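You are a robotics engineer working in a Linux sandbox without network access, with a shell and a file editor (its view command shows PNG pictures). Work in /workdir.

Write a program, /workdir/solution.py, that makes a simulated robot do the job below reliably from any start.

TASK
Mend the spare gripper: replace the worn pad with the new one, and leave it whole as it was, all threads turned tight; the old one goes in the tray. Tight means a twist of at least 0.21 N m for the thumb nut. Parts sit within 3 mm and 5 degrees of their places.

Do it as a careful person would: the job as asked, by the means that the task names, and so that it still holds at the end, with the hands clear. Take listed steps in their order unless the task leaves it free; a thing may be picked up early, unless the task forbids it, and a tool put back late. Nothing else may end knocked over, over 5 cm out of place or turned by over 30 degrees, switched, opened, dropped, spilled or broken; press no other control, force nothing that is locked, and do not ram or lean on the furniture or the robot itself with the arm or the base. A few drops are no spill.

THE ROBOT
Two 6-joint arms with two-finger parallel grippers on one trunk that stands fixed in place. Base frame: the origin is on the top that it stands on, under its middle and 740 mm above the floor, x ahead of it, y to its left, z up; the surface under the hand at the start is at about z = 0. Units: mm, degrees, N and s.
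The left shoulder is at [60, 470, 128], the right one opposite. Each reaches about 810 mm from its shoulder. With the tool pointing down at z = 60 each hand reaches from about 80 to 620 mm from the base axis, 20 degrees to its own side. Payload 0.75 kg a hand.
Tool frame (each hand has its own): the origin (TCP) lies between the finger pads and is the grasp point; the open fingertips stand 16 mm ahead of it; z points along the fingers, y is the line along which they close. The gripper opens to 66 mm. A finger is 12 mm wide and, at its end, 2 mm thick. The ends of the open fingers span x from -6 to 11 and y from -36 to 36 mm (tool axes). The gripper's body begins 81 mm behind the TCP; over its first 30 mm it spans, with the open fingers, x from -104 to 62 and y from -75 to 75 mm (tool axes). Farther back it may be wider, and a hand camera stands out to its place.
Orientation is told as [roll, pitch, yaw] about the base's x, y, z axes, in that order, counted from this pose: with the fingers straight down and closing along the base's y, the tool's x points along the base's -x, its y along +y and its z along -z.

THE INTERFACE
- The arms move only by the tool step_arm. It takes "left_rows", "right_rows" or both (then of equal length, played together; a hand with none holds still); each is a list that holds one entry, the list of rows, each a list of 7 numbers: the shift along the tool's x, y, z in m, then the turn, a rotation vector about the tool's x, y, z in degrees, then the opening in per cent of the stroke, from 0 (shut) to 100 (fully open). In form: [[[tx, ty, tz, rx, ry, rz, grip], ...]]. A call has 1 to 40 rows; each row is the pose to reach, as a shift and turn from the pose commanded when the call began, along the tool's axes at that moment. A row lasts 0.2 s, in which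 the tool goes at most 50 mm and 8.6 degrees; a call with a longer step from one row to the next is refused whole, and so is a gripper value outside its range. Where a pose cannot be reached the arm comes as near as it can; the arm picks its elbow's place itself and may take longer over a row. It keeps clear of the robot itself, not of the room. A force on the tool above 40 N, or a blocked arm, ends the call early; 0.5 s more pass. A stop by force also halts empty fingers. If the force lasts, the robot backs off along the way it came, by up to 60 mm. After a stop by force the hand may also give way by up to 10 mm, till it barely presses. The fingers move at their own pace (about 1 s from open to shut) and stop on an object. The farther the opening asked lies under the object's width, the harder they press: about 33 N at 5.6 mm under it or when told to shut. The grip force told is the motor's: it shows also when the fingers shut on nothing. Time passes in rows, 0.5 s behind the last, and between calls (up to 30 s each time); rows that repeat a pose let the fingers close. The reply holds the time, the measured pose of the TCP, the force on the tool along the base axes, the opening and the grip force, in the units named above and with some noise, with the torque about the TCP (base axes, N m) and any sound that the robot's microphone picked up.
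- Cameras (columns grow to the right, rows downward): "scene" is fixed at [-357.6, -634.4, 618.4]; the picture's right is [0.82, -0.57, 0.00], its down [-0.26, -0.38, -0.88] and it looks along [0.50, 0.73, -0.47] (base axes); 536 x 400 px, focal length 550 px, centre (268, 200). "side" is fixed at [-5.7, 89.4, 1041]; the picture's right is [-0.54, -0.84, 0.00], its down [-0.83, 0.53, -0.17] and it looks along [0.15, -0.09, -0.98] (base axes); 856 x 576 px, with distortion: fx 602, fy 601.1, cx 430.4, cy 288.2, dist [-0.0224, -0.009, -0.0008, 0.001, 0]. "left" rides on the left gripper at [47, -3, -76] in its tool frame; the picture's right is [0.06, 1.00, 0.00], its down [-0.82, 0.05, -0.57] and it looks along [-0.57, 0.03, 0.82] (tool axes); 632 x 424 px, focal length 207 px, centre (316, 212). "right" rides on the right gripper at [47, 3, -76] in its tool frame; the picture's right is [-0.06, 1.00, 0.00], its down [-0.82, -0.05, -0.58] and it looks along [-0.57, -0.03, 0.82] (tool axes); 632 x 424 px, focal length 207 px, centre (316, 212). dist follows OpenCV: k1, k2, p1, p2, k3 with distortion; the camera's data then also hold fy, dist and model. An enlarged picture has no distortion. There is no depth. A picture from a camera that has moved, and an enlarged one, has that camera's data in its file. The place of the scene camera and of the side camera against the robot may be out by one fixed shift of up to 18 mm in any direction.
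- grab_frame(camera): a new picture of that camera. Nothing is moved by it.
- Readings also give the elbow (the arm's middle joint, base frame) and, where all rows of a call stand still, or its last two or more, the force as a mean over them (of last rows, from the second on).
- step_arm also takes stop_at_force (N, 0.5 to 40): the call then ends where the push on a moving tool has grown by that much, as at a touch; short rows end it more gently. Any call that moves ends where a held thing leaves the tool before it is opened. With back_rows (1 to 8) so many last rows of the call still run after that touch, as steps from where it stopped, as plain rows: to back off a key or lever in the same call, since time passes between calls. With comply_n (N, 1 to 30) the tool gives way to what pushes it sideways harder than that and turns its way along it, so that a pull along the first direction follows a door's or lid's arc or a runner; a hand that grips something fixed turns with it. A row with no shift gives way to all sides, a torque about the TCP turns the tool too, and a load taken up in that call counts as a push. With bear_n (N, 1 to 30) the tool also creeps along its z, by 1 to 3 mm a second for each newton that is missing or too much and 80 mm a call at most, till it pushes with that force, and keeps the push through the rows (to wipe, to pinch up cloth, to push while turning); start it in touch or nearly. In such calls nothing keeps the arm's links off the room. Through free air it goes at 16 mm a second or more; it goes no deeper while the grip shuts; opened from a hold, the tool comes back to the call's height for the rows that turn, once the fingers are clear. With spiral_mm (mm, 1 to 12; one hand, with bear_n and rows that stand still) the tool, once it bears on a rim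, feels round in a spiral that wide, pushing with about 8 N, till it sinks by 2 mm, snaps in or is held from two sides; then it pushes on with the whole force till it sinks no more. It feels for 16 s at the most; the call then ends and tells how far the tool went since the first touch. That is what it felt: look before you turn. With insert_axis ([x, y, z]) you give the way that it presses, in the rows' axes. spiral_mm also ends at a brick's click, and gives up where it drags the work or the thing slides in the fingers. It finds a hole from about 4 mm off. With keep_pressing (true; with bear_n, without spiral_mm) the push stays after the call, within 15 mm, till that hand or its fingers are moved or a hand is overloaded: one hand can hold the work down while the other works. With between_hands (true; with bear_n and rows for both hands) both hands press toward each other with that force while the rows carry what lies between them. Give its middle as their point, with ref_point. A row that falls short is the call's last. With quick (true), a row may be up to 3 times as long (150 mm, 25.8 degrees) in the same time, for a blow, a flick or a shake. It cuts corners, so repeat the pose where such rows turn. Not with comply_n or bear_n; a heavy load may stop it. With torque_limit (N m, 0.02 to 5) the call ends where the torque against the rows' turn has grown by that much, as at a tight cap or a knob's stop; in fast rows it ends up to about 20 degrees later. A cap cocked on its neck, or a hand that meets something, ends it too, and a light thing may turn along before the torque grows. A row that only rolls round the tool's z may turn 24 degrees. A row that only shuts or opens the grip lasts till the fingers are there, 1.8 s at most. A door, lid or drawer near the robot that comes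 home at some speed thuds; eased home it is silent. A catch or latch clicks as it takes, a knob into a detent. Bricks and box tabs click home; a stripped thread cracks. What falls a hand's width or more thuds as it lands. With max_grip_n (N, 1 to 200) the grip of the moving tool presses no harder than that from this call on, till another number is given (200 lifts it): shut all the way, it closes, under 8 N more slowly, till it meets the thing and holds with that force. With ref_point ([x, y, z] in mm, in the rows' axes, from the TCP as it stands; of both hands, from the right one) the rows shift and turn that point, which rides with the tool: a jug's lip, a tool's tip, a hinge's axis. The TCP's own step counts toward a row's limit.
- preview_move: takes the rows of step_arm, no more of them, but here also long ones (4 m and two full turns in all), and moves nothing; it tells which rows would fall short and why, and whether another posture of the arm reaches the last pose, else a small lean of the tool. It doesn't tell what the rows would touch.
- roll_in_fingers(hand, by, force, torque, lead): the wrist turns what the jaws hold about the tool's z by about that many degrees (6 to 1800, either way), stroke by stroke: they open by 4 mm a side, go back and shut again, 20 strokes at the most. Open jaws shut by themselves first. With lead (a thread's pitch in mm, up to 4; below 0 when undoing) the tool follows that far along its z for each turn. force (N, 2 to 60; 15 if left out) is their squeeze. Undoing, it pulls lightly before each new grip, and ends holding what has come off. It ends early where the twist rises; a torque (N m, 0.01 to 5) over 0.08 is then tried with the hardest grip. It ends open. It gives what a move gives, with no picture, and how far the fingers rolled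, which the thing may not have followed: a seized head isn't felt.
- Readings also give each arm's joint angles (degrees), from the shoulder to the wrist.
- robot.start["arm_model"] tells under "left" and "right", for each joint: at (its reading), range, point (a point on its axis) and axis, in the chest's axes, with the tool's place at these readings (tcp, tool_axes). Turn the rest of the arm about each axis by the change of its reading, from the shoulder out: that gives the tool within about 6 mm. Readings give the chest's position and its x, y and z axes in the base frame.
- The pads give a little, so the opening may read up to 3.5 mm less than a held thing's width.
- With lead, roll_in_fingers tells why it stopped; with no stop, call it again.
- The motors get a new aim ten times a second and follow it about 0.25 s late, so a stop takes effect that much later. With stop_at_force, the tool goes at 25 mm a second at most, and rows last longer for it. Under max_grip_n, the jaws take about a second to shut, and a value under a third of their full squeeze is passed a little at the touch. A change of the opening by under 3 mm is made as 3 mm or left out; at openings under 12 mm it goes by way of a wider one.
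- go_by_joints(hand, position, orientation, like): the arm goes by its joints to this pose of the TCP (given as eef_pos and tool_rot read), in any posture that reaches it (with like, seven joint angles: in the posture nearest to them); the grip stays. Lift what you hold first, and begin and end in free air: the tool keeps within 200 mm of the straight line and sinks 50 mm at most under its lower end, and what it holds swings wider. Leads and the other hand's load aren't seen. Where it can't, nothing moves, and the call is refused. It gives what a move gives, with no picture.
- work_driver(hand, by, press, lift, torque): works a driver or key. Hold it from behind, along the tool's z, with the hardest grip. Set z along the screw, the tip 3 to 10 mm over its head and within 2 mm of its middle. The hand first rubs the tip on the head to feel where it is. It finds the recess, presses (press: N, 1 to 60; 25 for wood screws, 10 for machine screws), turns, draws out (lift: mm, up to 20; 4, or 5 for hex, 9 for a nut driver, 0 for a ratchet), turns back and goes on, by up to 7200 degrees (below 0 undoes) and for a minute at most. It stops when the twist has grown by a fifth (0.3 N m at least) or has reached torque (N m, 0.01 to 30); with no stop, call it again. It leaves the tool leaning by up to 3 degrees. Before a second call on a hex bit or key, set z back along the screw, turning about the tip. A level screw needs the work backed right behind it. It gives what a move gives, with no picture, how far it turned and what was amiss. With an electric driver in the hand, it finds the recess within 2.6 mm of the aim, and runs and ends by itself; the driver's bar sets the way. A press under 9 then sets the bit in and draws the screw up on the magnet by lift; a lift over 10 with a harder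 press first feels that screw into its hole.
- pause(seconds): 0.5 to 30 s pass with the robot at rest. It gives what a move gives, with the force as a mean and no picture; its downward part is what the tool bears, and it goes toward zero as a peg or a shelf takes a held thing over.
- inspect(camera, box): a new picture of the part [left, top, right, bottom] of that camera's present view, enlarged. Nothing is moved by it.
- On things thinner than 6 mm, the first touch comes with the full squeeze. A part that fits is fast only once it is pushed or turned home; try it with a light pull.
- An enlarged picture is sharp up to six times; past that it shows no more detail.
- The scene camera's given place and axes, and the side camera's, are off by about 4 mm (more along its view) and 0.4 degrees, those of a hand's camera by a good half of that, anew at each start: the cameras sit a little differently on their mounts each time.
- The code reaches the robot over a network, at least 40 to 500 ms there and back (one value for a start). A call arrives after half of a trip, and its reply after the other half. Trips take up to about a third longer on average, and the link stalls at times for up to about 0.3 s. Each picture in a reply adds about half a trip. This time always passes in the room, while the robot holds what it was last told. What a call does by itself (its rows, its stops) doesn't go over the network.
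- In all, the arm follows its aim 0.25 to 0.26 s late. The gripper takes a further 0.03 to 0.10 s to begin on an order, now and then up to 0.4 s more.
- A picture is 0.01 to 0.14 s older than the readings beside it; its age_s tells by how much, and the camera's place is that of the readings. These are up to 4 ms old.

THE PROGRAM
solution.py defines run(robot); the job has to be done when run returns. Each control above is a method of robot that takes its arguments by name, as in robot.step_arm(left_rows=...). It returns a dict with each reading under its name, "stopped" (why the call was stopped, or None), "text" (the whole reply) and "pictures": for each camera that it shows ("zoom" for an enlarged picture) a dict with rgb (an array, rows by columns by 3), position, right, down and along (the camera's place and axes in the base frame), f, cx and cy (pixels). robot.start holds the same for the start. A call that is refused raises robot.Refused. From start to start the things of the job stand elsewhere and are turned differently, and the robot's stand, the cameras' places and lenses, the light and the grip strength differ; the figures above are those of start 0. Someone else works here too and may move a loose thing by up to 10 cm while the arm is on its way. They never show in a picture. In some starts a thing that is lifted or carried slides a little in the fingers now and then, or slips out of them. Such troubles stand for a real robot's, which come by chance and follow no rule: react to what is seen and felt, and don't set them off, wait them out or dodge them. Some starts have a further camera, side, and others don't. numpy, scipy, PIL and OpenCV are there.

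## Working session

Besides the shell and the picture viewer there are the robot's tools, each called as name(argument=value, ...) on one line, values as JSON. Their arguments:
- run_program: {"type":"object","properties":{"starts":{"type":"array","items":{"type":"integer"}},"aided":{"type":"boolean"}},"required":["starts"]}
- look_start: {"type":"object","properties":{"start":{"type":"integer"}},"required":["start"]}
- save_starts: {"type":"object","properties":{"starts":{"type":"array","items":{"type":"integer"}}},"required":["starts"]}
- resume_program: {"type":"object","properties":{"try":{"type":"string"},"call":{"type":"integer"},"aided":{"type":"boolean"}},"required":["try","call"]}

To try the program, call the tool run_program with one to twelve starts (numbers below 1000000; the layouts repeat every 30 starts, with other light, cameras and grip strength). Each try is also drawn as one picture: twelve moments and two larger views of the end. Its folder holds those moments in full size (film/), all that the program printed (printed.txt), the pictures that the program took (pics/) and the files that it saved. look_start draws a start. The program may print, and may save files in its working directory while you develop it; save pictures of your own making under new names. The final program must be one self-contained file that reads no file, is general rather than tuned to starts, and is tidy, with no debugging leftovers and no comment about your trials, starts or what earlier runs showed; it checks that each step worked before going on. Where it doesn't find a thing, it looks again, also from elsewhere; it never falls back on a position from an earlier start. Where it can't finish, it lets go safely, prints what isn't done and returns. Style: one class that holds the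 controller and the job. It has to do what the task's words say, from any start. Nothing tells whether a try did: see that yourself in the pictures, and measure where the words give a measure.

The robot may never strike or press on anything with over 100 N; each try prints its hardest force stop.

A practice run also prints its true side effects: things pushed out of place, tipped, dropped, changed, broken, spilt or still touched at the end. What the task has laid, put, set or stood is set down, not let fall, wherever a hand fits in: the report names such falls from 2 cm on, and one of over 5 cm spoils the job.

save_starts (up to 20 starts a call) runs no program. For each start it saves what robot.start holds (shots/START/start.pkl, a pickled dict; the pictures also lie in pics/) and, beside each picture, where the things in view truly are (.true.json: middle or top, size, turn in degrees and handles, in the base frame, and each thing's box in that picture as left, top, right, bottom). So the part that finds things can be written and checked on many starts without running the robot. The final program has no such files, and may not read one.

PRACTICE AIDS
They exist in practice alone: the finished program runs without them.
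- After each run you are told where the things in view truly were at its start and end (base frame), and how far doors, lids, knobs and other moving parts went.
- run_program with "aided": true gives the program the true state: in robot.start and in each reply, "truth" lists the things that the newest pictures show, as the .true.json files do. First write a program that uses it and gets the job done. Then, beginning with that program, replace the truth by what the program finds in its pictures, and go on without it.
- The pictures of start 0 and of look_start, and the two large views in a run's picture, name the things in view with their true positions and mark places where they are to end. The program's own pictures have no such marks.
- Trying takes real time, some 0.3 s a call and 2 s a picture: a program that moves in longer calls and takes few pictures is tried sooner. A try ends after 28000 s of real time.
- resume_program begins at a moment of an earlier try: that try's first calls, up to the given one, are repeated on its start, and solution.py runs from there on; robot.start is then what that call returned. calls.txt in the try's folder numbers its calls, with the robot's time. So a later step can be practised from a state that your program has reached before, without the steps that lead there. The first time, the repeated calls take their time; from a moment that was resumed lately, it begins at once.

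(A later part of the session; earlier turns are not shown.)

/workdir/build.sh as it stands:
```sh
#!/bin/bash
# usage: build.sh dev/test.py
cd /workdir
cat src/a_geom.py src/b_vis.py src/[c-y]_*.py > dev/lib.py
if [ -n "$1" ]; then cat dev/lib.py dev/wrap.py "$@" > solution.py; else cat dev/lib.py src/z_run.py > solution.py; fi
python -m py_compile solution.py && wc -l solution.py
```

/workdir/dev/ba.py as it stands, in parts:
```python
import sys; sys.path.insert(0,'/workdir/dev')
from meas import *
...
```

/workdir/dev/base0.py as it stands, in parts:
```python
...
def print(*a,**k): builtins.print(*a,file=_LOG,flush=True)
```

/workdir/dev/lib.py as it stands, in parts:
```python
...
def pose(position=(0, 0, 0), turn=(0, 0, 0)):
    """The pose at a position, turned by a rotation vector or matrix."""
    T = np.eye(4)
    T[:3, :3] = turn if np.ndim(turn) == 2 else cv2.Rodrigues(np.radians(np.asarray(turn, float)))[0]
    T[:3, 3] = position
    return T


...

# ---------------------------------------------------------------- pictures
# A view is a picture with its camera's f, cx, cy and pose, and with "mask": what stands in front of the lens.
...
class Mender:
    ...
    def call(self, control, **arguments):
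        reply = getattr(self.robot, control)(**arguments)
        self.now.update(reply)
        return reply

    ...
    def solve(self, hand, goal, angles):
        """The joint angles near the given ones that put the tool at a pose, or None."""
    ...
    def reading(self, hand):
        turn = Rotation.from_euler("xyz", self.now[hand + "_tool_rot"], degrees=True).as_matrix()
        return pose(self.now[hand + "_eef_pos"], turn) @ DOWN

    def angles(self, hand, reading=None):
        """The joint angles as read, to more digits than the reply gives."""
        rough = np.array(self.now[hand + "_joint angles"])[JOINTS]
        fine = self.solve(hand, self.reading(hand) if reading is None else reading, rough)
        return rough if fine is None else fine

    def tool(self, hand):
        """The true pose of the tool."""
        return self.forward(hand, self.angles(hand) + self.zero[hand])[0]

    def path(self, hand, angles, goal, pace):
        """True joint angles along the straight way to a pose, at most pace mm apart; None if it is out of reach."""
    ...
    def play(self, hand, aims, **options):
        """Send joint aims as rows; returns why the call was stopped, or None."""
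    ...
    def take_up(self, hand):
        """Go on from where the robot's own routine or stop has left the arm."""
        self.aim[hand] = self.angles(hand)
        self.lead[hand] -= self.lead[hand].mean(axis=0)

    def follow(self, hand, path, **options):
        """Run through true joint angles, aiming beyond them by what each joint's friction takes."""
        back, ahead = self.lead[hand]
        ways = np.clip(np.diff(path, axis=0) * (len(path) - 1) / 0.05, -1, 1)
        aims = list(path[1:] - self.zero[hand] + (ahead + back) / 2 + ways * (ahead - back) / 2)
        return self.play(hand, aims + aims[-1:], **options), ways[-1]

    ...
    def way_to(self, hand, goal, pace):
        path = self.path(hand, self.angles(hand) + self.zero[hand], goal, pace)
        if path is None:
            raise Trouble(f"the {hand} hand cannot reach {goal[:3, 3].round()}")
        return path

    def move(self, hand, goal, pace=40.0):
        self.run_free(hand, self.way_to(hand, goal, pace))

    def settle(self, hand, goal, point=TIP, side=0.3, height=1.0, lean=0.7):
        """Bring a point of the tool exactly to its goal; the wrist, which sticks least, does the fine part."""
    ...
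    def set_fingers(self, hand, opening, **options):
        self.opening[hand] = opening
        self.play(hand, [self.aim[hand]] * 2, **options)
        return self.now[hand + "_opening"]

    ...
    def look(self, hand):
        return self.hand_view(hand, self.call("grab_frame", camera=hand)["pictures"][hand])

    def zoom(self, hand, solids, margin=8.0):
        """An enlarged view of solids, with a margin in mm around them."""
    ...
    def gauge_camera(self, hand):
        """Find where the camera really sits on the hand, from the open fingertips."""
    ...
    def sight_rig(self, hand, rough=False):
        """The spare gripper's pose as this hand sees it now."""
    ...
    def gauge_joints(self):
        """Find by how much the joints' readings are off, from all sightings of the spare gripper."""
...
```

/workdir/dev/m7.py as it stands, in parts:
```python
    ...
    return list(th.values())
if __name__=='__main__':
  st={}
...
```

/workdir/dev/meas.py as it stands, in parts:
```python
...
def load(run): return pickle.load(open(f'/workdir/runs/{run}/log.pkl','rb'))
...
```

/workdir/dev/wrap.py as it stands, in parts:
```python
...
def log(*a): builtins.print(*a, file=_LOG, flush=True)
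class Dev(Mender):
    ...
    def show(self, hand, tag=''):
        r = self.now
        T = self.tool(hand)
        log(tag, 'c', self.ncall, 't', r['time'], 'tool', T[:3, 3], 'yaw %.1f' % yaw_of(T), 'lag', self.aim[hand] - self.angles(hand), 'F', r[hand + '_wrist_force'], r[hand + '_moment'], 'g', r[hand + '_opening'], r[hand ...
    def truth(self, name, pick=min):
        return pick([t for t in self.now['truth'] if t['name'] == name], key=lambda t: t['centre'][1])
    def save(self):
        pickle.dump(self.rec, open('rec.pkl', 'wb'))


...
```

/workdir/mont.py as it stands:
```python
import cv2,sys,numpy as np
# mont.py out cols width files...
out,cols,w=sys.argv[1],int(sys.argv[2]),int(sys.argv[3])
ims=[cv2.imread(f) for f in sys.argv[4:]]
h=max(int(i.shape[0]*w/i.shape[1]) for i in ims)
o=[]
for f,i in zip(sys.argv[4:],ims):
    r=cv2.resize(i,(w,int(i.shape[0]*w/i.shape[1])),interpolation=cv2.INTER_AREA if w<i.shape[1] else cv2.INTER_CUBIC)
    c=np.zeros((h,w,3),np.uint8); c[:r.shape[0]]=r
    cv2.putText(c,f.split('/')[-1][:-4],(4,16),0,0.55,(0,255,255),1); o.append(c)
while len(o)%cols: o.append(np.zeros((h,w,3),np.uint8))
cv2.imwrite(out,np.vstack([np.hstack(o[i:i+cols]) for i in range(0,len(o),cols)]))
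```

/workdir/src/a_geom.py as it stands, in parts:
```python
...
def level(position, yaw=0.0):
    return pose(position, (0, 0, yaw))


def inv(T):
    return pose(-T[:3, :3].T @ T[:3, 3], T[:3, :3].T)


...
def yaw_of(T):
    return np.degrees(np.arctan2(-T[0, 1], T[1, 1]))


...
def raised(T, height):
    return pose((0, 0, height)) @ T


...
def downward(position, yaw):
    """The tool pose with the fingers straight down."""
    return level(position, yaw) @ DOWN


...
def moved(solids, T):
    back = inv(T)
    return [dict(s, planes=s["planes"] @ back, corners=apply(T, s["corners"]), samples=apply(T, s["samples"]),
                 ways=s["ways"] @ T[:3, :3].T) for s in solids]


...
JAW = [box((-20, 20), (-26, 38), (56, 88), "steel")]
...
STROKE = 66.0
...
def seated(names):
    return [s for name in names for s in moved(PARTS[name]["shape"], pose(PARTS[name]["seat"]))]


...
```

View /workdir/runs/010_start1/film.png

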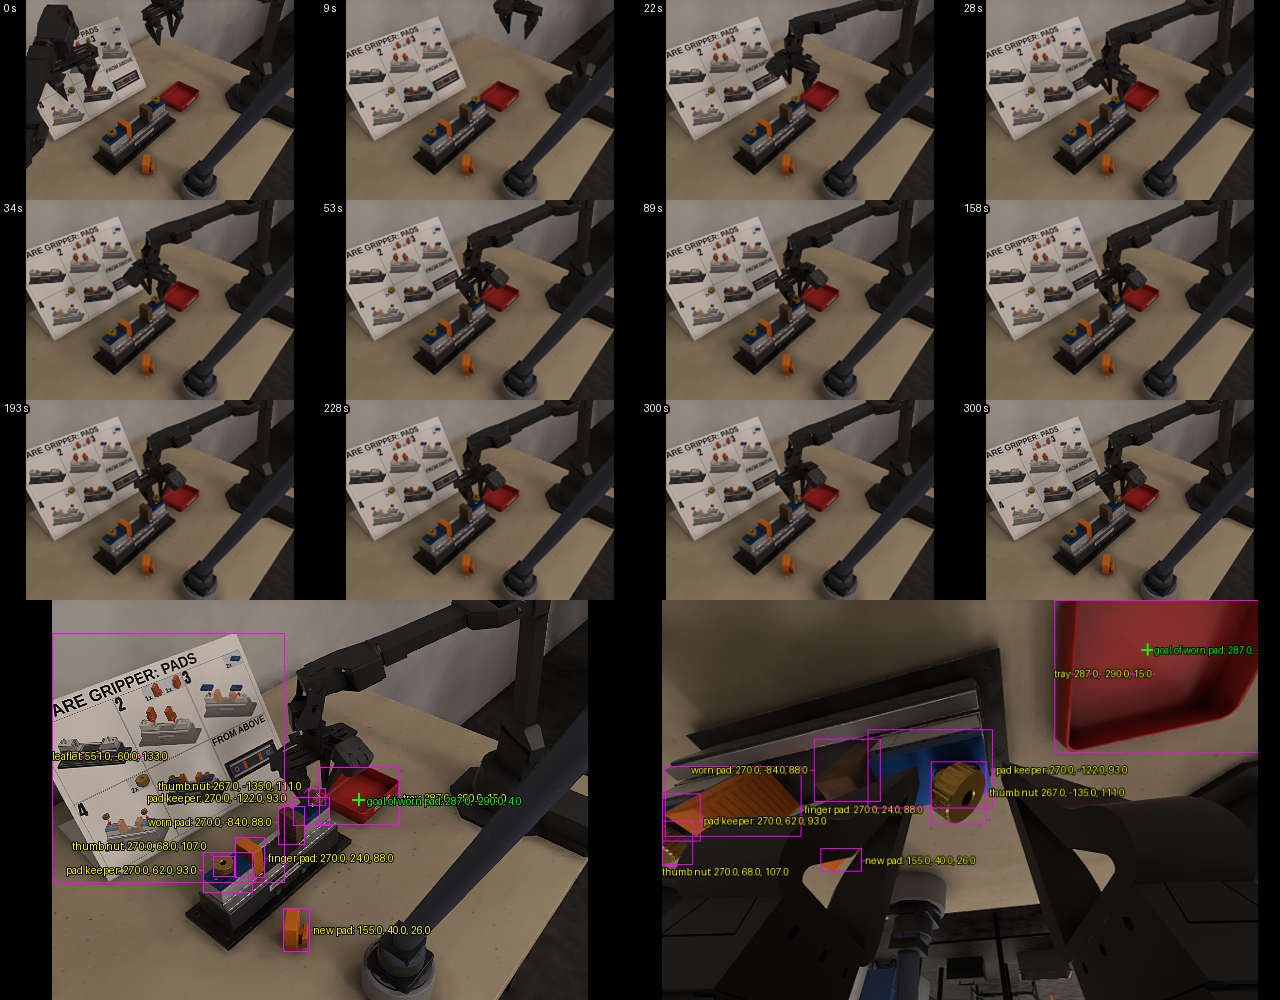

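```bash
cd /workdir && ls runs/010_start1/pics | tail -20; python mont.py /tmp/m.png 3 632 $(ls runs/010_start1/pics/*right.png | tail -6) ; python - <<'E'
import cv2,numpy as np
a=cv2.imread('/tmp/m.png'); b=cv2.imread('/workdir/runs/010_start1/fit011.jpg'); c=cv2.imread('/workdir/runs/010_start1/fit001.jpg')
cv2.imwrite('/tmp/m.png',np.vstack([a,np.hstack([b,c])]))
E
```

```text
039_right.json
039_right.png
040_zoom.json
040_zoom.png
043_right.json
043_right.png
046_right.json
046_right.png
049_right.json
049_right.png
052_right.json
052_right.png
055_right.json
055_right.png
058_right.json
058_right.png
061_right.json
061_right.png
064_right.json
064_right.png
```

View /tmp/m.png

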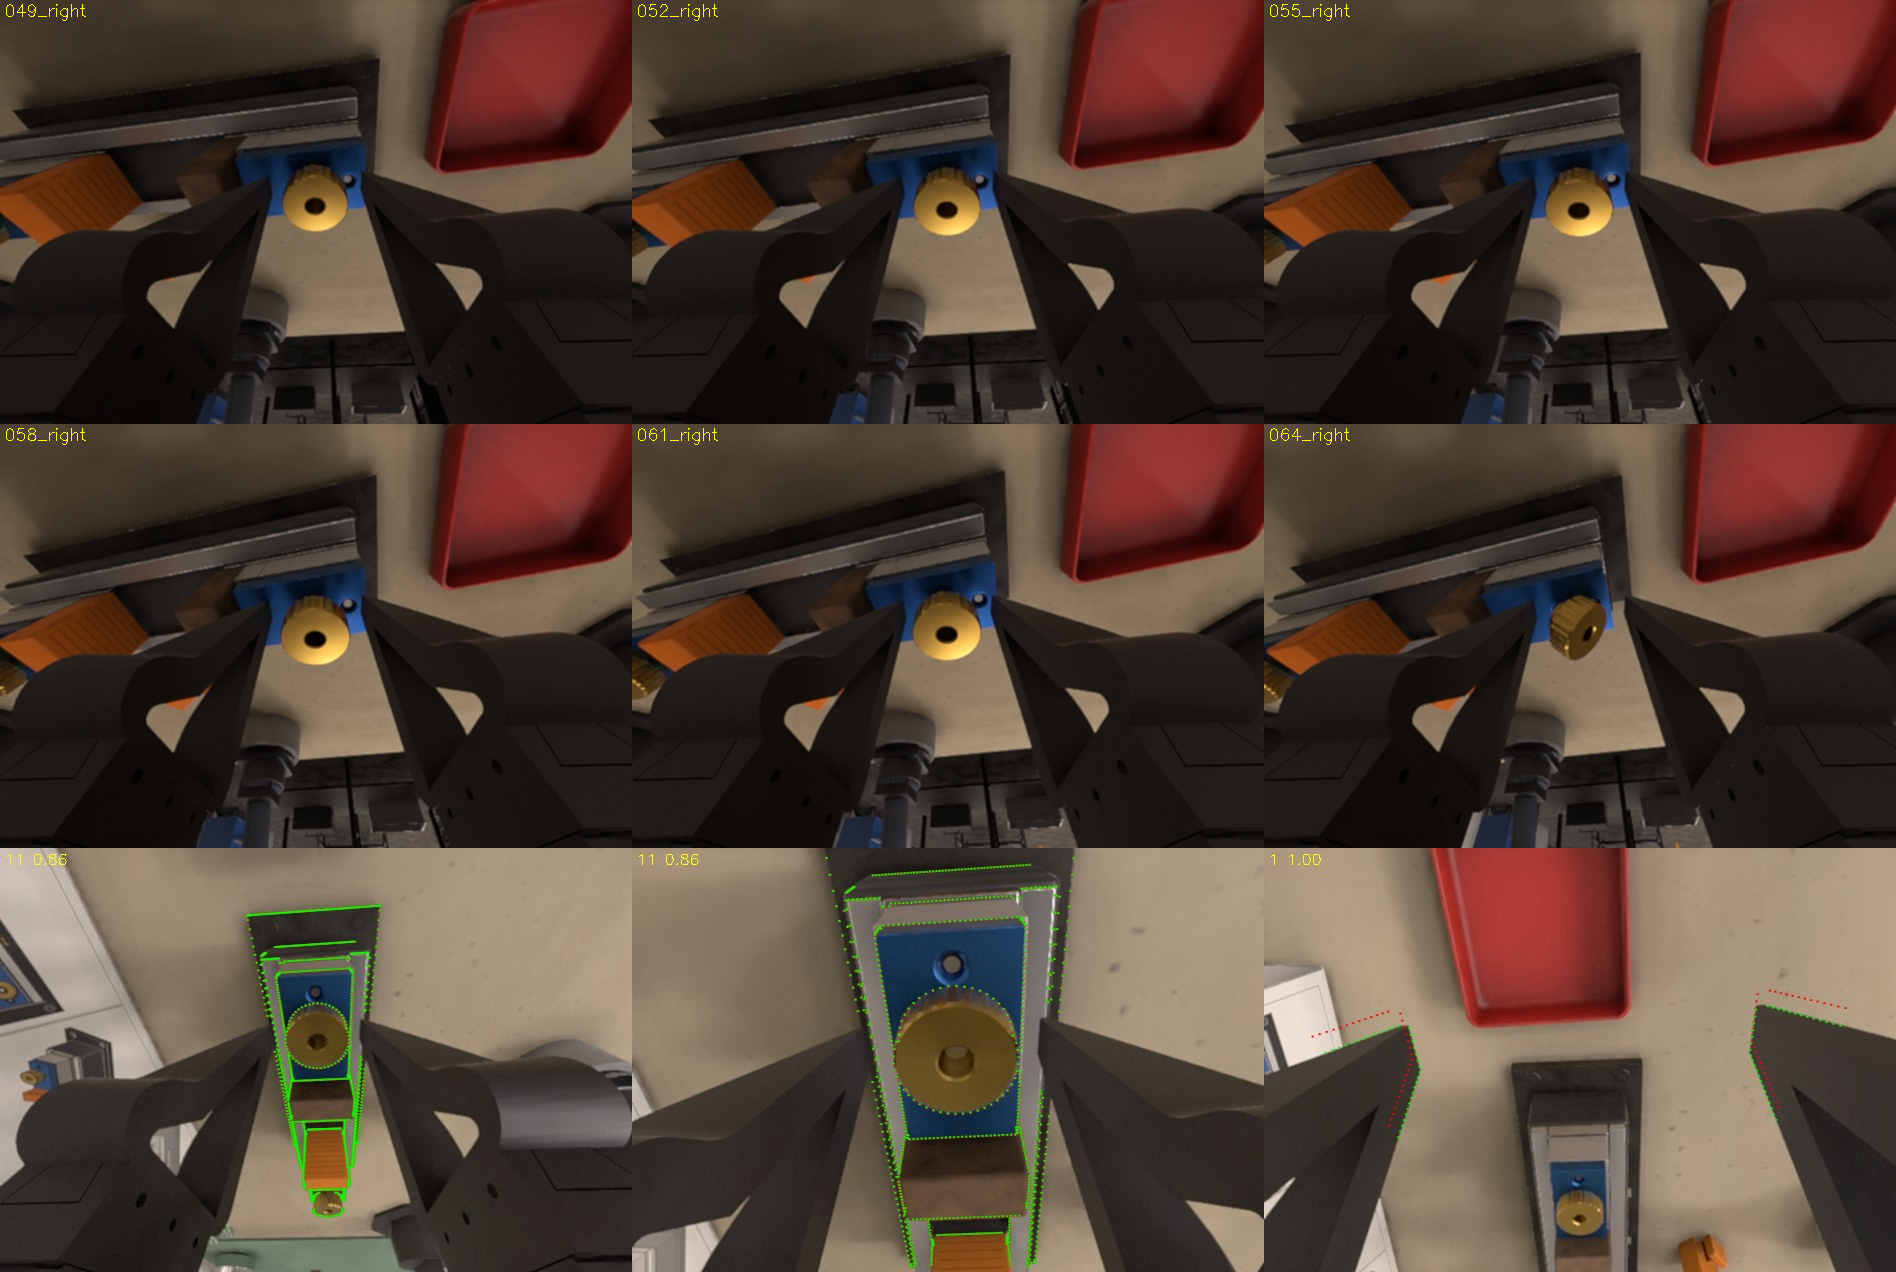

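```bash
cd /workdir && cat runs/010_start1/calls.txt | sed -n 25,50p; cat > dev/t4.py <<'E'
def roll(m, h, by, step=24, dz=0.0, **kw):
    n = int(np.ceil(abs(by) / step))
    rows = [[0, 0, dz / 1000 * k / n, 0, 0, by * k / n, 100 * m.opening[h] / STROKE] for k in range(1, n + 1)]
    r = m.call('step_arm', **{h + '_rows': [rows]}, **kw)
    m.aim[h] = m.aim[h] + np.r_[0, 0, 0, 0, 0, by]
    if r['stopped']: m.take_up(h)
    return r
def run(robot):
    m = Dev(robot); h = prelude(m)
    m.opening[h] = 42
    g = m.rig @ downward((0, 0.5, 124), 90)
    m.move(h, raised(g, 20)); m.show(h)
    rig, share = m.sight_rig(h)
    g = rig @ downward((0, 0.5, 124), 90)
    m.move(h, g, 4); m.show(h, 'down'); m.settle(h, g); m.show(h, 'settled')
    roll(m, h, 150 - m.aim[h][5]); m.show(h, 'back')
    total = 0
    for k in range(11):
        g = rig @ downward((0, 0, 124 + 1.25 * total / 360), yaw_of(inv(rig) @ m.tool(h)))
        m.settle(h, g, side=0.5); m.show(h, 'settled')
        m.set_fingers(h, 0, max_grip_n=200 if k == 0 else 25); m.show(h, 'shut')
        if k == 0:
            for j in range(10): roll(m, h, -2); m.show(h, 'break')
            roll(m, h, -280)
        else: roll(m, h, -300)
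        total += 300
        m.show(h, 'turned'); tr(m, h, total)
        if k >= 5:
            T = m.tool(h); a = m.aim[h]
            m.follow(h, m.way_to(h, raised(T, 4), 4)); m.show(h, 'pull')
            if m.tool(h)[2, 3] - T[2, 3] > 2.5:
                tr(m, h, 'off'); break
            m.play(h, [a])
        m.set_fingers(h, 40); m.show(h, 'open')
        roll(m, h, 300)
    m.move(h, raised(m.tool(h), 25), 8); m.show(h); tr(m, h)
    m.look(h); m.zoom(h, moved(JAW + seated(['nut']), rig), 15)
    m.save()
E
cat > dev/pre.py <<'E'
def prelude(m):
    h = 'right'
    N = np.array(m.truth('thumb nut')['centre'])
    m.move('left', downward((300, 450, 300), 0))
    m.move(h, downward((260, -330, 280), 90))
    log(m.gauge_camera(h), m.mount[h][:3, 3], m.given_mount[h][:3, 3])
    m.rig = level((N[0], N[1], 0)); m.rig_guess = N[:2]
    for k, (p, yaw) in enumerate((((0, -10, 240), 90), ((-30, 40, 200), 50), ((0, -10, 170), 90))):
        m.move(h, m.rig @ downward(p, yaw))
        rig, share = m.sight_rig(h, rough=k == 0)
        m.gauge_joints(); log('zero', m.zero[h], m.rig[:3, 3], yaw_of(m.rig))
    return h
def tr(m, h, tag='', names=('thumb nut', 'pad keeper')):
    r = m.call('grab_frame', camera=h)
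    for n in names:
        try: t = m.truth(n); log('   truth', tag, n, t['centre'], t['yaw'], t['tilt'])
        except Exception: log('   truth', tag, n, 'not in view')
E
./build.sh dev/pre.py dev/t4.py
```

```text
25 34.2 s step_arm
26 35.3 s step_arm
27 36.4 s step_arm
28 37.5 s step_arm
29 38.7 s step_arm
30 39.8 s step_arm
31 42.0 s step_arm
32 43.1 s step_arm
33 43.4 s grab_frame
34 44.1 s inspect
35 52.5 s roll_in_fingers
36 52.8 s grab_frame
37 88.5 s roll_in_fingers
38 88.8 s grab_frame
39 123.4 s roll_in_fingers
40 123.6 s grab_frame
41 158.2 s roll_in_fingers
42 158.4 s grab_frame
43 192.6 s roll_in_fingers
44 192.8 s grab_frame
45 227.8 s roll_in_fingers
46 228.1 s grab_frame
47 263.1 s roll_in_fingers
48 263.3 s grab_frame
49 299.7 s roll_in_fingers
50 300.0 s grab_frame
707 solution.py
```

run_program(starts=[1], aided=true)

```text
start 1: the program ran to its end; ended at 218 s after 149 calls; force stops 0; side effects: grip nut right is still touched; picture: runs/011_start1/film.png
truly, at the start (base frame, mm): finger pad middle [270.0, 24.0, 88.0], turned 90.0 degrees; pad keeper middle [270.0, 62.0, 93.0], turned 90.0 degrees; new pad middle [155.0, 40.0, 26.0], turned -143.0 degrees; pad keeper middle [270.0, -122.0, 93.0], turned -90.0 degrees; thumb nut middle [270.0, 68.0, 107.0], turned -90.0 degrees; thumb nut middle [270.0, -128.0, 107.0], turned -90.0 degrees; worn pad middle [270.0, -84.0, 88.0], turned -90.0 degrees; scrap tray top [287.0, -290.0, 4.0], turned -88.0 degrees; tray middle [287.0, -290.0, 15.0], turned -88.0 degrees; leaflet middle [551.0, -60.0, 133.0], turned -95.0 degrees
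truly, at the end (base frame, mm): finger pad middle [270.0, 24.0, 88.0], turned 90.0 degrees; pad keeper middle [270.0, 62.0, 93.0], turned 90.0 degrees; new pad middle [155.0, 40.0, 26.0], turned -143.0 degrees; pad keeper middle [270.0, -122.0, 93.0], turned -90.0 degrees; thumb nut middle [270.0, 68.0, 107.0], turned -90.0 degrees; thumb nut middle [270.0, -128.0, 140.0], turned -9.0 degrees; worn pad middle [270.0, -84.0, 88.0], turned -90.0 degrees; scrap tray top [287.0, -290.0, 4.0], turned -88.0 degrees; tray middle [287.0, -290.0, 15.0], turned -88.0 degrees; leaflet middle [551.0, -60.0, 133.0], turned -95.0 degrees; work gloves middle [602.0, 409.0, 13.0], turned -102.0 degrees
```

```bash
cd /workdir; grep -v "fit " runs/011*/log.txt | cut -c1-190
```

```text
True [ 50.39   3.2  -77.35] [ 46.82   3.63 -76.18]
zero [-0.11 -0.18  0.09  0.24  0.13 -0.01] [ 270.01 -126.06    0.  ] -1.1795563322961038
zero [-0.2   0.03 -0.18  0.5   0.32 -0.86] [ 269.23 -125.84    0.  ] -0.38959891348847836
zero [-0.15 -0.06 -0.03  0.38  0.22 -1.1 ] [ 269.62 -125.91    0.  ] -0.13125506302276638
 c 16 t 23.9 tool [ 270.61 -127.15  144.34] yaw 89.9 lag [ 0.23  0.37  0.3   0.33 -0.28  0.24] F [-0.5, -0.5, 0.5] [0.03, 0.0, -0.02] g 42.0 0.0 None
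down c 19 t 28.0 tool [ 270.85 -125.54  124.14] yaw 89.8 lag [-0.04  0.44  0.19  0.5   0.07 -0.37] F [-0.1, 0.2, 0.2] [-0.02, 0.02, 0.0] g 42.0 0.2 None
settled c 31 t 41.8 tool [ 270.34 -125.64  124.44] yaw 89.8 lag [ 0.   -0.13 -0.05  0.7  -0.05 -0.37] F [-0.2, -1.1, -0.5] [-0.01, 0.01, -0.01] g 42.0 0.1 None
back c 32 t 44.1 tool [ 269.35 -124.43  124.65] yaw -89.8 lag [-0.01 -0.13 -0.01  0.22  0.1   0.66] F [0.6, 0.5, 0.0] [-0.02, 0.06, -0.02] g 42.0 0.1 None
settled c 44 t 57.9 tool [ 270.45 -125.04  124.94] yaw -89.8 lag [-0.   -0.11 -0.1   0.17  0.62 -0.04] F [0.1, 1.0, 0.5] [-0.02, -0.02, 0.04] g 42.0 0.0 None
shut c 45 t 59.2 tool [ 269.15 -125.03  125.04] yaw -89.7 lag [-0.1  -0.1  -0.09  0.05  0.42  0.  ] F [0.2, 1.5, 0.2] [-0.02, 0.12, 0.01] g 28.8 33.2 None
break c 46 t 60.2 tool [ 269.05 -124.93  125.04] yaw -88.2 lag [-0.12 -0.1  -0.09  0.04  0.43 -0.51] F [0.1, 1.8, -0.3] [0.11, 0.01, -0.08] g 28.8 33.3 None
break c 47 t 61.1 tool [ 269.05 -124.93  125.04] yaw -86.2 lag [-0.12 -0.1  -0.1   0.04  0.44 -0.51] F [-0.1, 1.1, -0.4] [0.08, 0.06, -0.05] g 28.8 33.0 None
break c 48 t 62.0 tool [ 268.95 -124.93  125.04] yaw -84.5 lag [-0.16 -0.13 -0.05  0.1   0.35 -0.87] F [-0.3, 1.0, -0.2] [0.12, 0.03, -0.05] g 28.8 33.1 None
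break c 49 t 62.9 tool [ 268.85 -124.93  125.04] yaw -82.4 lag [-0.17 -0.12 -0.07  0.1   0.37 -0.78] F [0.4, 1.1, 0.1] [0.11, 0.12, -0.03] g 28.8 33.0 None
break c 50 t 63.8 tool [ 268.75 -125.03  125.05] yaw -80.1 lag [-0.14 -0.12 -0.07  0.01  0.32 -0.42] F [-0.9, 1.1, -0.8] [0.13, -0.01, -0.05] g 28.8 33.2 None
break c 51 t 64.8 tool [ 268.65 -125.03  125.04] yaw -77.7 lag [-0.18 -0.15 -0.02  0.08  0.24 -0.09] F [-0.5, 0.6, 1.0] [0.08, -0.16, -0.06] g 28.8 33.3 None
break c 52 t 65.7 tool [ 268.65 -125.03  125.04] yaw -76.2 lag [-0.18 -0.15 -0.03  0.08  0.25 -0.59] F [-1.9, 0.5, -0.8] [0.16, -0.14, -0.06] g 28.8 32.8 None
break c 53 t 66.7 tool [ 268.25 -125.23  125.14] yaw -73.9 lag [-0.22 -0.06 -0.13  0.09  0.28 -0.32] F [-2.0, 0.3, 1.6] [0.09, -0.29, -0.05] g 28.8 32.5 None
break c 54 t 67.7 tool [ 268.15 -125.23  125.15] yaw -72.0 lag [-0.2  -0.09 -0.09  0.02  0.2  -0.38] F [-0.3, 0.1, 0.3] [0.18, -0.13, -0.07] g 28.8 33.6 None
break c 55 t 68.7 tool [ 268.05 -125.23  125.14] yaw -70.0 lag [-0.25 -0.12 -0.05  0.1   0.14 -0.46] F [-0.7, -0.4, 0.2] [0.05, -0.18, -0.02] g 28.8 32.6 None
turned c 56 t 71.8 tool [ 271.55 -125.94  125.54] yaw -150.6 lag [ 0.2  -0.14  0.06  0.2   0.35 -0.64] F [0.7, 1.8, 0.7] [-0.17, -0.09, -0.07] g 28.8 32.9 None
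   truth 300 thumb nut [270.0, -128.0, 108.0] -153.0 0
   truth 300 pad keeper [270.0, -122.0, 93.0] -90.0 0
open c 58 t 73.5 tool [ 271.45 -125.94  125.54] yaw -150.1 lag [ 0.19 -0.13  0.04  0.2   0.35 -0.15] F [-0.2, 0.8, -0.5] [0.0, 0.02, -0.03] g 39.6 0.0 None
settled c 63 t 81.4 tool [ 270.34 -125.94  125.64] yaw -89.0 lag [-0.01 -0.17 -0.02  0.13 -0.12 -0.1 ] F [-1.4, -1.3, 0.9] [-0.01, -0.01, 0.03] g 39.6 0.1 None
shut c 64 t 83.1 tool [ 268.85 -124.84  125.94] yaw -88.8 lag [-0.18 -0.11 -0.05 -0.07 -0.04 -0.01] F [-1.5, -0.9, 0.6] [0.01, 0.22, -0.02] g 28.8 22.0 None
turned c 65 t 86.5 tool [ 270.74 -126.34  126.04] yaw -149.5 lag [ 0.   -0.06 -0.1   0.3  -0.06 -0.64] F [-0.8, -1.7, 0.4] [-0.08, -0.1, -0.03] g 28.3 22.1 None
   truth 600 thumb nut [270.0, -128.0, 109.0] 139.0 0
   truth 600 pad keeper [270.0, -122.0, 93.0] -90.0 0
open c 67 t 88.1 tool [ 271.05 -125.34  126.14] yaw -149.1 lag [-0.04 -0.09 -0.03  0.31  0.14 -0.28] F [0.0, 1.3, -0.1] [0.0, 0.03, -0.02] g 40.3 0.1 None
settled c 68 t 91.5 tool [ 270.14 -125.94  126.04] yaw -88.3 lag [-0.04 -0.12 -0.01  0.13 -0.18  0.58] F [-0.5, -1.8, -0.3] [0.01, 0.0, 0.0] g 40.3 0.1 None
shut c 69 t 93.1 tool [ 269.15 -124.84  126.14] yaw -88.7 lag [-0.15 -0.12  0.01 -0.07 -0.09  0.13] F [-0.1, -0.6, 1.4] [-0.09, 0.09, -0.04] g 28.3 22.7 None
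turned c 70 t 96.4 tool [ 271.14 -126.24  126.64] yaw -149.6 lag [ 0.04 -0.08  0.05  0.3  -0.19 -0.69] F [-1.2, -0.7, -0.2] [-0.08, -0.13, -0.04] g 28.3 22.2 None
   truth 900 thumb nut [270.0, -128.0, 110.0] 75.0 0
   truth 900 pad keeper [270.0, -122.0, 93.0] -90.0 0
open c 72 t 98.1 tool [ 271.55 -125.44  126.64] yaw -149.1 lag [ 0.03 -0.1   0.08  0.31  0.04 -0.21] F [1.1, -0.5, -0.1] [-0.01, 0.0, 0.0] g 40.3 0.2 None
settled c 75 t 103.7 tool [ 270.24 -125.84  126.64] yaw -88.3 lag [ 0.01 -0.21  0.01  0.11 -0.28  0.08] F [-0.1, 0.0, 0.3] [-0.06, 0.0, -0.01] g 40.3 0.1 None
shut c 76 t 105.2 tool [ 269.35 -125.14  126.84] yaw -88.2 lag [-0.09 -0.2   0.04 -0.03 -0.28  0.13] F [-1.3, 0.3, 0.1] [-0.04, -0.02, -0.03] g 28.3 22.4 None
turned c 77 t 108.5 tool [ 270.94 -126.54  127.34] yaw -149.0 lag [ 0.1  -0.09 -0.01  0.24 -0.3  -0.57] F [-2.0, -2.2, 3.7] [-0.12, -0.06, -0.03] g 28.3 22.3 None
   truth 1200 thumb nut [270.0, -128.0, 111.0] 14.0 0
   truth 1200 pad keeper [270.0, -122.0, 93.0] -90.0 0
open c 79 t 110.2 tool [ 271.64 -125.64  127.43] yaw -148.6 lag [ 0.09 -0.09  0.01  0.3  -0.01 -0.19] F [0.2, -0.1, -0.1] [0.0, -0.02, 0.0] g 40.3 0.0 None
settled c 88 t 122.5 tool [ 270.34 -126.14  127.74] yaw -87.7 lag [-0.02 -0.11 -0.08  0.39  0.38 -0.45] F [0.3, 0.4, -0.3] [-0.02, 0.02, 0.01] g 40.3 0.0 None
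shut c 89 t 124.1 tool [ 269.34 -126.34  127.54] yaw -87.5 lag [-0.07 -0.12 -0.12  0.27  0.23 -0.27] F [0.5, 0.5, -0.7] [0.06, -0.06, -0.02] g 28.6 22.9 None
turned c 90 t 127.5 tool [ 270.04 -126.83  128.35] yaw -148.2 lag [ 0.13 -0.13  0.06  0.15 -0.04 -0.74] F [0.3, 1.1, 0.3] [-0.11, -0.21, -0.06] g 28.6 22.2 None
   truth 1500 thumb nut [270.0, -128.0, 112.0] -46.0 0
   truth 1500 pad keeper [270.0, -122.0, 93.0] -90.0 0
open c 92 t 129.1 tool [ 269.74 -127.13  128.35] yaw -147.6 lag [ 0.09 -0.14  0.08  0.2  -0.17 -0.19] F [0.7, -0.8, 0.0] [-0.02, -0.04, 0.01] g 40.6 0.2 None
settled c 95 t 134.7 tool [ 269.94 -126.13  128.35] yaw -86.7 lag [ 0.04 -0.13 -0.07  0.18 -0.2  -0.39] F [-0.1, -1.0, 0.3] [-0.01, 0.02, -0.05] g 40.6 0.1 None
shut c 96 t 136.5 tool [ 269.24 -125.04  128.34] yaw -86.4 lag [-0.11 -0.1  -0.12  0.15  0.04 -0.23] F [-0.9, -0.4, 2.7] [-0.06, 0.15, 0.01] g 28.6 22.3 None
turned c 97 t 139.8 tool [ 271.24 -126.44  128.84] yaw -147.2 lag [ 0.2  -0.07 -0.06  0.25 -0.09 -0.75] F [-0.4, -0.8, 3.2] [-0.13, -0.05, -0.04] g 28.6 22.7 None
   truth 1800 thumb nut [270.0, -128.0, 113.0] -106.0 0
   truth 1800 pad keeper [270.0, -122.0, 93.0] -90.0 0
pull c 99 t 141.5 tool [ 271.14 -126.44  129.04] yaw -146.8 lag [-0.01 -0.82 -0.88  0.26  1.    0.17] F [2.2, 3.9, -13.8] [0.08, -0.13, -0.08] g 28.6 23.1 None
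open c 101 t 143.8 tool [ 271.24 -125.84  129.44] yaw -146.8 lag [ 0.16  0.01 -0.05  0.25  0.05 -0.39] F [0.3, 0.0, 0.1] [-0.05, 0.04, -0.02] g 40.3 0.0 None
settled c 106 t 151.8 tool [ 269.94 -125.63  129.65] yaw -85.7 lag [ 0.04 -0.19 -0.01 -0.01 -0.15  0.2 ] F [0.0, 0.5, -0.1] [-0.03, -0.01, -0.01] g 40.3 0.0 None
shut c 107 t 153.8 tool [ 269.24 -124.93  129.75] yaw -85.7 lag [-0.07 -0.18 -0.01 -0.07 -0.09  0.11] F [0.0, -0.3, -0.5] [-0.06, 0.05, -0.02] g 28.6 22.2 None
turned c 108 t 157.1 tool [ 271.34 -126.34  130.54] yaw -146.5 lag [ 0.12 -0.04 -0.05  0.32 -0.05 -0.61] F [-1.0, 0.1, -0.4] [-0.07, -0.15, -0.03] g 28.6 22.5 None
   truth 2100 thumb nut [270.0, -128.0, 114.0] -166.0 0
   truth 2100 pad keeper [270.0, -122.0, 93.0] -90.0 0
pull c 110 t 158.8 tool [ 271.24 -126.34  130.54] yaw -146.1 lag [-0.06 -0.92 -0.87  0.26  0.78  0.2 ] F [1.7, 2.6, -11.5] [0.1, -0.04, -0.03] g 28.6 22.4 None
open c 112 t 161.0 tool [ 271.54 -125.64  130.44] yaw -146.0 lag [ 0.06 -0.06 -0.05  0.41  0.15 -0.21] F [-0.6, 0.3, -0.3] [0.04, -0.04, 0.03] g 40.6 0.0 None
settled c 113 t 164.4 tool [ 270.34 -125.93  130.54] yaw -85.1 lag [ 0.03 -0.06 -0.01  0.16 -0.16  0.74] F [-0.7, -1.6, 0.6] [-0.02, 0.01, 0.05] g 40.6 0.0 None
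shut c 114 t 166.2 tool [ 269.15 -124.04  130.35] yaw -85.7 lag [-0.17 -0.1   0.   -0.02  0.11 -0.01] F [-0.7, 0.6, 0.2] [0.16, 0.07, 0.03] g 28.3 22.8 None
turned c 115 t 169.7 tool [ 271.84 -125.74  130.64] yaw -146.4 lag [ 0.12 -0.12  0.08  0.36 -0.01 -0.53] F [1.0, 0.0, -0.1] [-0.04, -0.05, 0.01] g 28.3 22.8 None
   truth 2400 thumb nut [270.0, -128.0, 115.0] 133.0 0
   truth 2400 pad keeper [270.0, -122.0, 93.0] -90.0 0
pull c 117 t 171.3 tool [ 271.33 -127.04  132.54] yaw -146.4 lag [ 0.01 -0.79 -0.68  0.22  0.14 -0.12] F [-1.0, 0.0, -1.5] [0.01, 0.0, -0.01] g 28.3 22.7 None
open c 119 t 173.6 tool [ 273.14 -124.55  132.54] yaw -146.2 lag [ 0.15 -0.07  0.39  0.45  0.04 -0.32] F [0.0, -0.3, 0.0] [-0.06, -0.03, -0.03] g 40.3 0.0 None
settled c 121 t 178.1 tool [ 269.84 -126.03  131.45] yaw -85.2 lag [ 0.   -0.15 -0.17  0.22  0.2  -0.28] F [0.9, -0.2, -1.1] [0.0, -0.07, 0.02] g 40.3 0.1 None
shut c 122 t 179.8 tool [ 269.04 -125.53  131.45] yaw -85.1 lag [-0.09 -0.19 -0.11  0.14  0.12 -0.25] F [1.2, 0.3, 0.8] [-0.04, -0.01, 0.04] g 28.3 21.9 None
turned c 123 t 183.2 tool [ 270.63 -126.73  131.55] yaw -145.8 lag [ 0.18 -0.15 -0.14  0.19  0.12 -0.69] F [-0.3, 0.7, -0.2] [0.0, -0.01, -0.03] g 28.3 22.0 None
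   truth 2700 thumb nut [270.0, -128.0, 115.0] 110.0 0
   truth 2700 pad keeper [270.0, -122.0, 93.0] -90.0 0
pull c 125 t 184.8 tool [ 270.33 -127.63  133.65] yaw -145.3 lag [-0.04 -0.88 -0.51  0.3   0.07  0.23] F [0.0, 0.3, -1.7] [0.01, 0.02, 0.0] g 28.3 22.2 None
open c 127 t 187.1 tool [ 271.13 -126.34  133.85] yaw -145.3 lag [ 0.15 -0.11  0.26  0.32 -0.27 -0.26] F [-0.3, -0.1, -0.1] [0.03, -0.07, -0.06] g 40.3 0.0 None
settled c 130 t 192.7 tool [ 270.23 -126.03  133.35] yaw -84.4 lag [-0.01 -0.2  -0.    0.37  0.29 -0.32] F [0.6, 0.1, 0.2] [-0.01, -0.04, -0.03] g 40.3 0.1 None
shut c 131 t 194.2 tool [ 269.63 -126.13  133.36] yaw -84.2 lag [-0.02 -0.25  0.07  0.26  0.07 -0.21] F [-0.7, -1.3, -0.5] [-0.01, -0.06, -0.03] g 28.3 22.2 None
turned c 132 t 197.6 tool [ 270.23 -126.63  133.36] yaw -144.7 lag [ 0.12 -0.2  -0.    0.23  0.15 -0.46] F [0.8, -0.1, -1.3] [0.02, -0.04, 0.0] g 28.3 22.2 None
   truth 3000 thumb nut [270.0, -128.0, 115.0] 49.0 1
   truth 3000 pad keeper [270.0, -122.0, 93.0] -90.0 0
pull c 134 t 199.3 tool [ 270.23 -126.73  135.26] yaw -144.3 lag [-0.02 -0.88 -0.56  0.26  0.54  0.19] F [2.2, 1.6, -0.8] [0.09, -0.04, -0.01] g 28.3 22.2 None
open c 136 t 201.5 tool [ 271.13 -125.53  135.25] yaw -144.1 lag [ 0.13 -0.16  0.32  0.26  0.1   0.05] F [0.3, 0.8, 0.2] [-0.02, -0.02, -0.02] g 40.3 0.0 None
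settled c 140 t 208.2 tool [ 270.03 -126.03  134.66] yaw -83.1 lag [ 0.03 -0.19 -0.02  0.02 -0.3   0.16] F [-0.4, -1.0, 0.3] [-0.05, -0.05, -0.03] g 40.3 0.0 None
shut c 141 t 210.0 tool [ 269.43 -125.03  134.86] yaw -83.0 lag [-0.09 -0.14 -0.05 -0.03 -0.1   0.15] F [-0.9, -0.8, 0.8] [-0.07, 0.03, -0.02] g 28.3 22.3 None
turned c 142 t 213.3 tool [ 271.23 -125.64  134.75] yaw -143.9 lag [ 0.03 -0.17 -0.03  0.31 -0.   -0.62] F [-0.8, -0.4, 1.0] [-0.09, 0.04, -0.02] g 28.3 22.1 None
   truth 3300 thumb nut [270.0, -128.0, 115.0] -9.0 0
   truth 3300 pad keeper [270.0, -122.0, 93.0] -90.0 0
pull c 144 t 214.9 tool [ 271.52 -126.14  137.85] yaw -143.4 lag [ 0.07 -0.84 -0.37  0.18 -0.02  0.38] F [0.3, -1.0, -1.8] [0.03, 0.03, 0.03] g 28.3 22.4 None
   truth off thumb nut [270.0, -128.0, 118.0] -9.0 0
   truth off pad keeper [270.0, -122.0, 93.0] -90.0 0
 c 146 t 217.2 tool [ 271.19 -126.36  159.86] yaw -143.4 lag [-0.05 -0.97 -0.6   0.23  0.21 -0.1 ] F [-0.2, 0.1, -1.0] [0.03, 0.0, 0.01] g 28.3 22.2 None
   truth  thumb nut [270.0, -128.0, 140.0] -9.0 1
   truth  pad keeper [270.0, -122.0, 93.0] -90.0 0
```

```bash
cd /workdir && cat > dev/rec.py <<'E'
import sys; sys.path.insert(0,'/workdir/dev')
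from lib import *
import pickle
np.set_printoptions(precision=2,suppress=True,linewidth=170)
class Fake:
    def __init__(s,n):
        s.start=pickle.load(open(f'/workdir/shots/{n%30}/start.pkl','rb'))
    def grab_frame(s,camera): return {'pictures':{camera:s.start['pictures'][camera]}}
def replay(run,n,h='right'):
    m=Mender(Fake(n)); R=pickle.load(open(f'/workdir/runs/{run}/rec.pkl','rb')); C=m.reading(h); out=[]; aim=m.angles(h)
    for i,(c,a,r) in enumerate(R):
        q0=m.angles(h); a0=aim; m.now.update(r)
        if c=='step_arm' and h+'_rows' in a:
            row=np.array(a[h+'_rows'][0][-1]); C=C@pose(row[:3]*1000,row[3:6]); q=m.angles(h); aim=m.solve(h,C,q)
            out.append((i+1,len(a[h+'_rows'][0]),q0,a0,q,aim,m.now[h+'_finger_force']))
    return out
if __name__=='__main__':
    for i,n,q0,a0,q,a,f in replay('011_start1',1):
        if 19<i<45 or 79<i<89: print(i,n,'push',a-q0,'moved',q-q0,'lag',a-q)
E
python dev/rec.py
```

```text
20 2 push [ 0.   -0.13 -0.05  0.61  0.11 -0.42] moved [ 0.06  0.07 -0.08  0.02  0.37 -0.15] lag [-0.06 -0.2   0.02  0.59 -0.26 -0.27]
21 2 push [ 0.   -0.13 -0.05  0.58 -0.29  0.39] moved [ 0.01 -0.05  0.06  0.3  -0.31  0.12] lag [-0.01 -0.09 -0.12  0.28  0.02  0.27]
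22 2 push [ 0.   -0.13 -0.05  0.09 -0.07  0.31] moved [ 0.01  0.02 -0.02 -0.    0.01  0.11] lag [-0.01 -0.15 -0.03  0.09 -0.07  0.2 ]
23 2 push [ 0.   -0.13 -0.05 -0.07 -0.02 -0.22] moved [-0.04  0.03 -0.06 -0.38  0.05  0.07] lag [ 0.04 -0.16  0.01  0.31 -0.07 -0.29]
24 2 push [ 0.   -0.13 -0.05  0.56  0.03 -0.49] moved [ 0.02  0.01 -0.02  0.02  0.36 -0.29] lag [-0.02 -0.14 -0.04  0.53 -0.33 -0.2 ]
25 2 push [ 0.   -0.13 -0.05  0.61 -0.31  0.39] moved [ 0.01 -0.03 -0.02  0.35 -0.33  0.11] lag [-0.01 -0.1  -0.04  0.25  0.03  0.28]
26 2 push [ 0.   -0.13 -0.05  0.04 -0.08  0.32] moved [ 0.  0. -0.  0. -0.  0.] lag [ 0.   -0.13 -0.05  0.04 -0.08  0.32]
27 2 push [ 0.   -0.13 -0.05 -0.1  -0.01  0.36] moved [-0.01  0.    0.02 -0.38  0.01  0.5 ] lag [ 0.01 -0.13 -0.07  0.28 -0.01 -0.14]
28 2 push [ 0.   -0.13 -0.05  0.51  0.03 -0.77] moved [-0.    0.01 -0.01  0.04  0.14 -0.42] lag [ 0.01 -0.14 -0.04  0.47 -0.1  -0.36]
29 2 push [ 0.   -0.13 -0.05  0.56 -0.03 -0.37] moved [ 0.01 -0.01  0.01 -0.   -0.    0.01] lag [-0.01 -0.12 -0.07  0.56 -0.02 -0.39]
30 2 push [ 0.   -0.13 -0.05  0.63 -0.03 -0.37] moved [ 0.01  0.01 -0.03  0.    0.02  0.01] lag [-0.01 -0.14 -0.02  0.63 -0.05 -0.38]
31 2 push [ 0.   -0.13 -0.05  0.7  -0.05 -0.37] moved [0. 0. 0. 0. 0. 0.] lag [ 0.   -0.13 -0.05  0.7  -0.05 -0.37]
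32 8 push [  0.    -0.14  -0.04   0.74  -0.13 180.12] moved [  0.01  -0.    -0.04   0.48  -0.15 179.47] lag [-0.01 -0.14  0.    0.27  0.01  0.65]
33 2 push [ 0.   -0.14 -0.03 -0.03  0.06  0.11] moved [ 0.03  0.01 -0.01 -0.27  0.43  0.31] lag [-0.03 -0.15 -0.03  0.24 -0.38 -0.2 ]
34 2 push [ 0.   -0.15 -0.03  0.1  -0.31 -0.6 ] moved [-0.01  0.02 -0.07  0.02 -0.18 -0.31] lag [ 0.01 -0.16  0.03  0.08 -0.13 -0.28]
35 2 push [ 0.   -0.14 -0.03 -0.03 -0.22  0.06] moved [-0.01  0.01 -0.01  0.    0.   -0.01] lag [ 0.01 -0.15 -0.02 -0.03 -0.22  0.08]
36 2 push [ 0.   -0.14 -0.03 -0.12 -0.15  0.16] moved [ 0.01  0.02 -0.05 -0.41 -0.09  0.13] lag [-0.01 -0.17  0.01  0.29 -0.06  0.03]
37 2 push [ 0.   -0.14 -0.03  0.86  0.12  0.  ] moved [ 0.03 -0.04  0.09  0.47 -0.02 -0.  ] lag [-0.03 -0.11 -0.12  0.39  0.14  0.01]
38 2 push [ 0.   -0.14 -0.03 -0.15  0.18  0.12] moved [-0.05 -0.01 -0.01 -0.21  0.36 -0.09] lag [ 0.05 -0.14 -0.03  0.06 -0.18  0.22]
39 2 push [ 0.   -0.14 -0.03  0.35 -0.25  0.24] moved [-0.01  0.03 -0.06  0.04  0.17  0.08] lag [ 0.01 -0.18  0.03  0.32 -0.42  0.16]
40 2 push [ 0.   -0.14 -0.03  0.25 -0.55 -0.03] moved [ 0.02 -0.05  0.05 -0.04 -0.14  0.03] lag [-0.02 -0.09 -0.09  0.28 -0.42 -0.06]
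41 2 push [ 0.   -0.14 -0.03  0.24 -0.57 -0.03] moved [-0.01  0.09 -0.13  0.02 -0.18 -0.02] lag [ 0.01 -0.24  0.1   0.22 -0.38 -0.01]
42 2 push [ 0.   -0.14 -0.03  0.27 -0.04 -0.05] moved [-0.   -0.06  0.08  0.02 -0.25 -0.01] lag [ 0.   -0.09 -0.12  0.26  0.21 -0.04]
43 2 push [ 0.   -0.15 -0.03  0.22  0.34 -0.04] moved [0. 0. 0. 0. 0. 0.] lag [ 0.   -0.15 -0.03  0.22  0.34 -0.04]
44 2 push [ 0.   -0.14 -0.03  0.22  0.51 -0.04] moved [ 0.   -0.02  0.05 -0.   -0.03  0.  ] lag [-0.   -0.13 -0.08  0.22  0.54 -0.05]
80 13 push [  0.09  -0.1    0.03   0.35  -0.09 299.79] moved [  0.07   0.02  -0.03   0.18   0.03 299.12] lag [ 0.02 -0.13  0.06  0.16 -0.12  0.68]
81 2 push [ 0.   -0.15 -0.03  0.36  0.42 -0.18] moved [-0.   -0.03  0.03  0.03  0.15  0.09] lag [ 0.   -0.11 -0.06  0.33  0.27 -0.27]
82 2 push [ 0.   -0.15 -0.03  0.36  0.34 -0.42] moved [-0.02 -0.01  0.03  0.01  0.34 -0.12] lag [ 0.02 -0.14 -0.07  0.35  0.   -0.3 ]
83 2 push [ 0.   -0.15 -0.03  0.41 -0.59 -0.18] moved [ 0.01  0.04 -0.05  0.34 -0.49 -0.08] lag [-0.01 -0.18  0.02  0.08 -0.1  -0.1 ]
84 2 push [ 0.   -0.15 -0.03 -0.17  0.44  0.23] moved [ 0.03  0.02 -0.05 -0.26  0.23 -0.  ] lag [-0.03 -0.17  0.02  0.08  0.22  0.23]
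85 2 push [ 0.   -0.15 -0.03  0.02  0.34  0.32] moved [0. 0. 0. 0. 0. 0.] lag [ 0.   -0.15 -0.03  0.02  0.34  0.32]
86 2 push [ 0.   -0.15 -0.03 -0.02  0.44  0.39] moved [ 0.01  0.   -0.   -0.26  0.2   0.58] lag [-0.01 -0.15 -0.03  0.23  0.23 -0.19]
87 2 push [ 0.   -0.15 -0.03  0.36 -0.17 -0.78] moved [-0.02 -0.04  0.01  0.02 -0.2  -0.33] lag [ 0.02 -0.11 -0.05  0.34  0.03 -0.45]
88 2 push [ 0.   -0.15 -0.03  0.46  0.42 -0.56] moved [ 0.02 -0.02  0.03  0.03  0.13 -0.09] lag [-0.01 -0.12 -0.06  0.43  0.3  -0.47]
```

```bash
cd /workdir && ls runs/011_start1/pics | tail -4;  python mont.py /tmp/m.png 2 900 $(ls runs/011_start1/pics/*.png | tail -2)
```

```text
178_right.json
178_right.png
179_zoom.json
179_zoom.png
```

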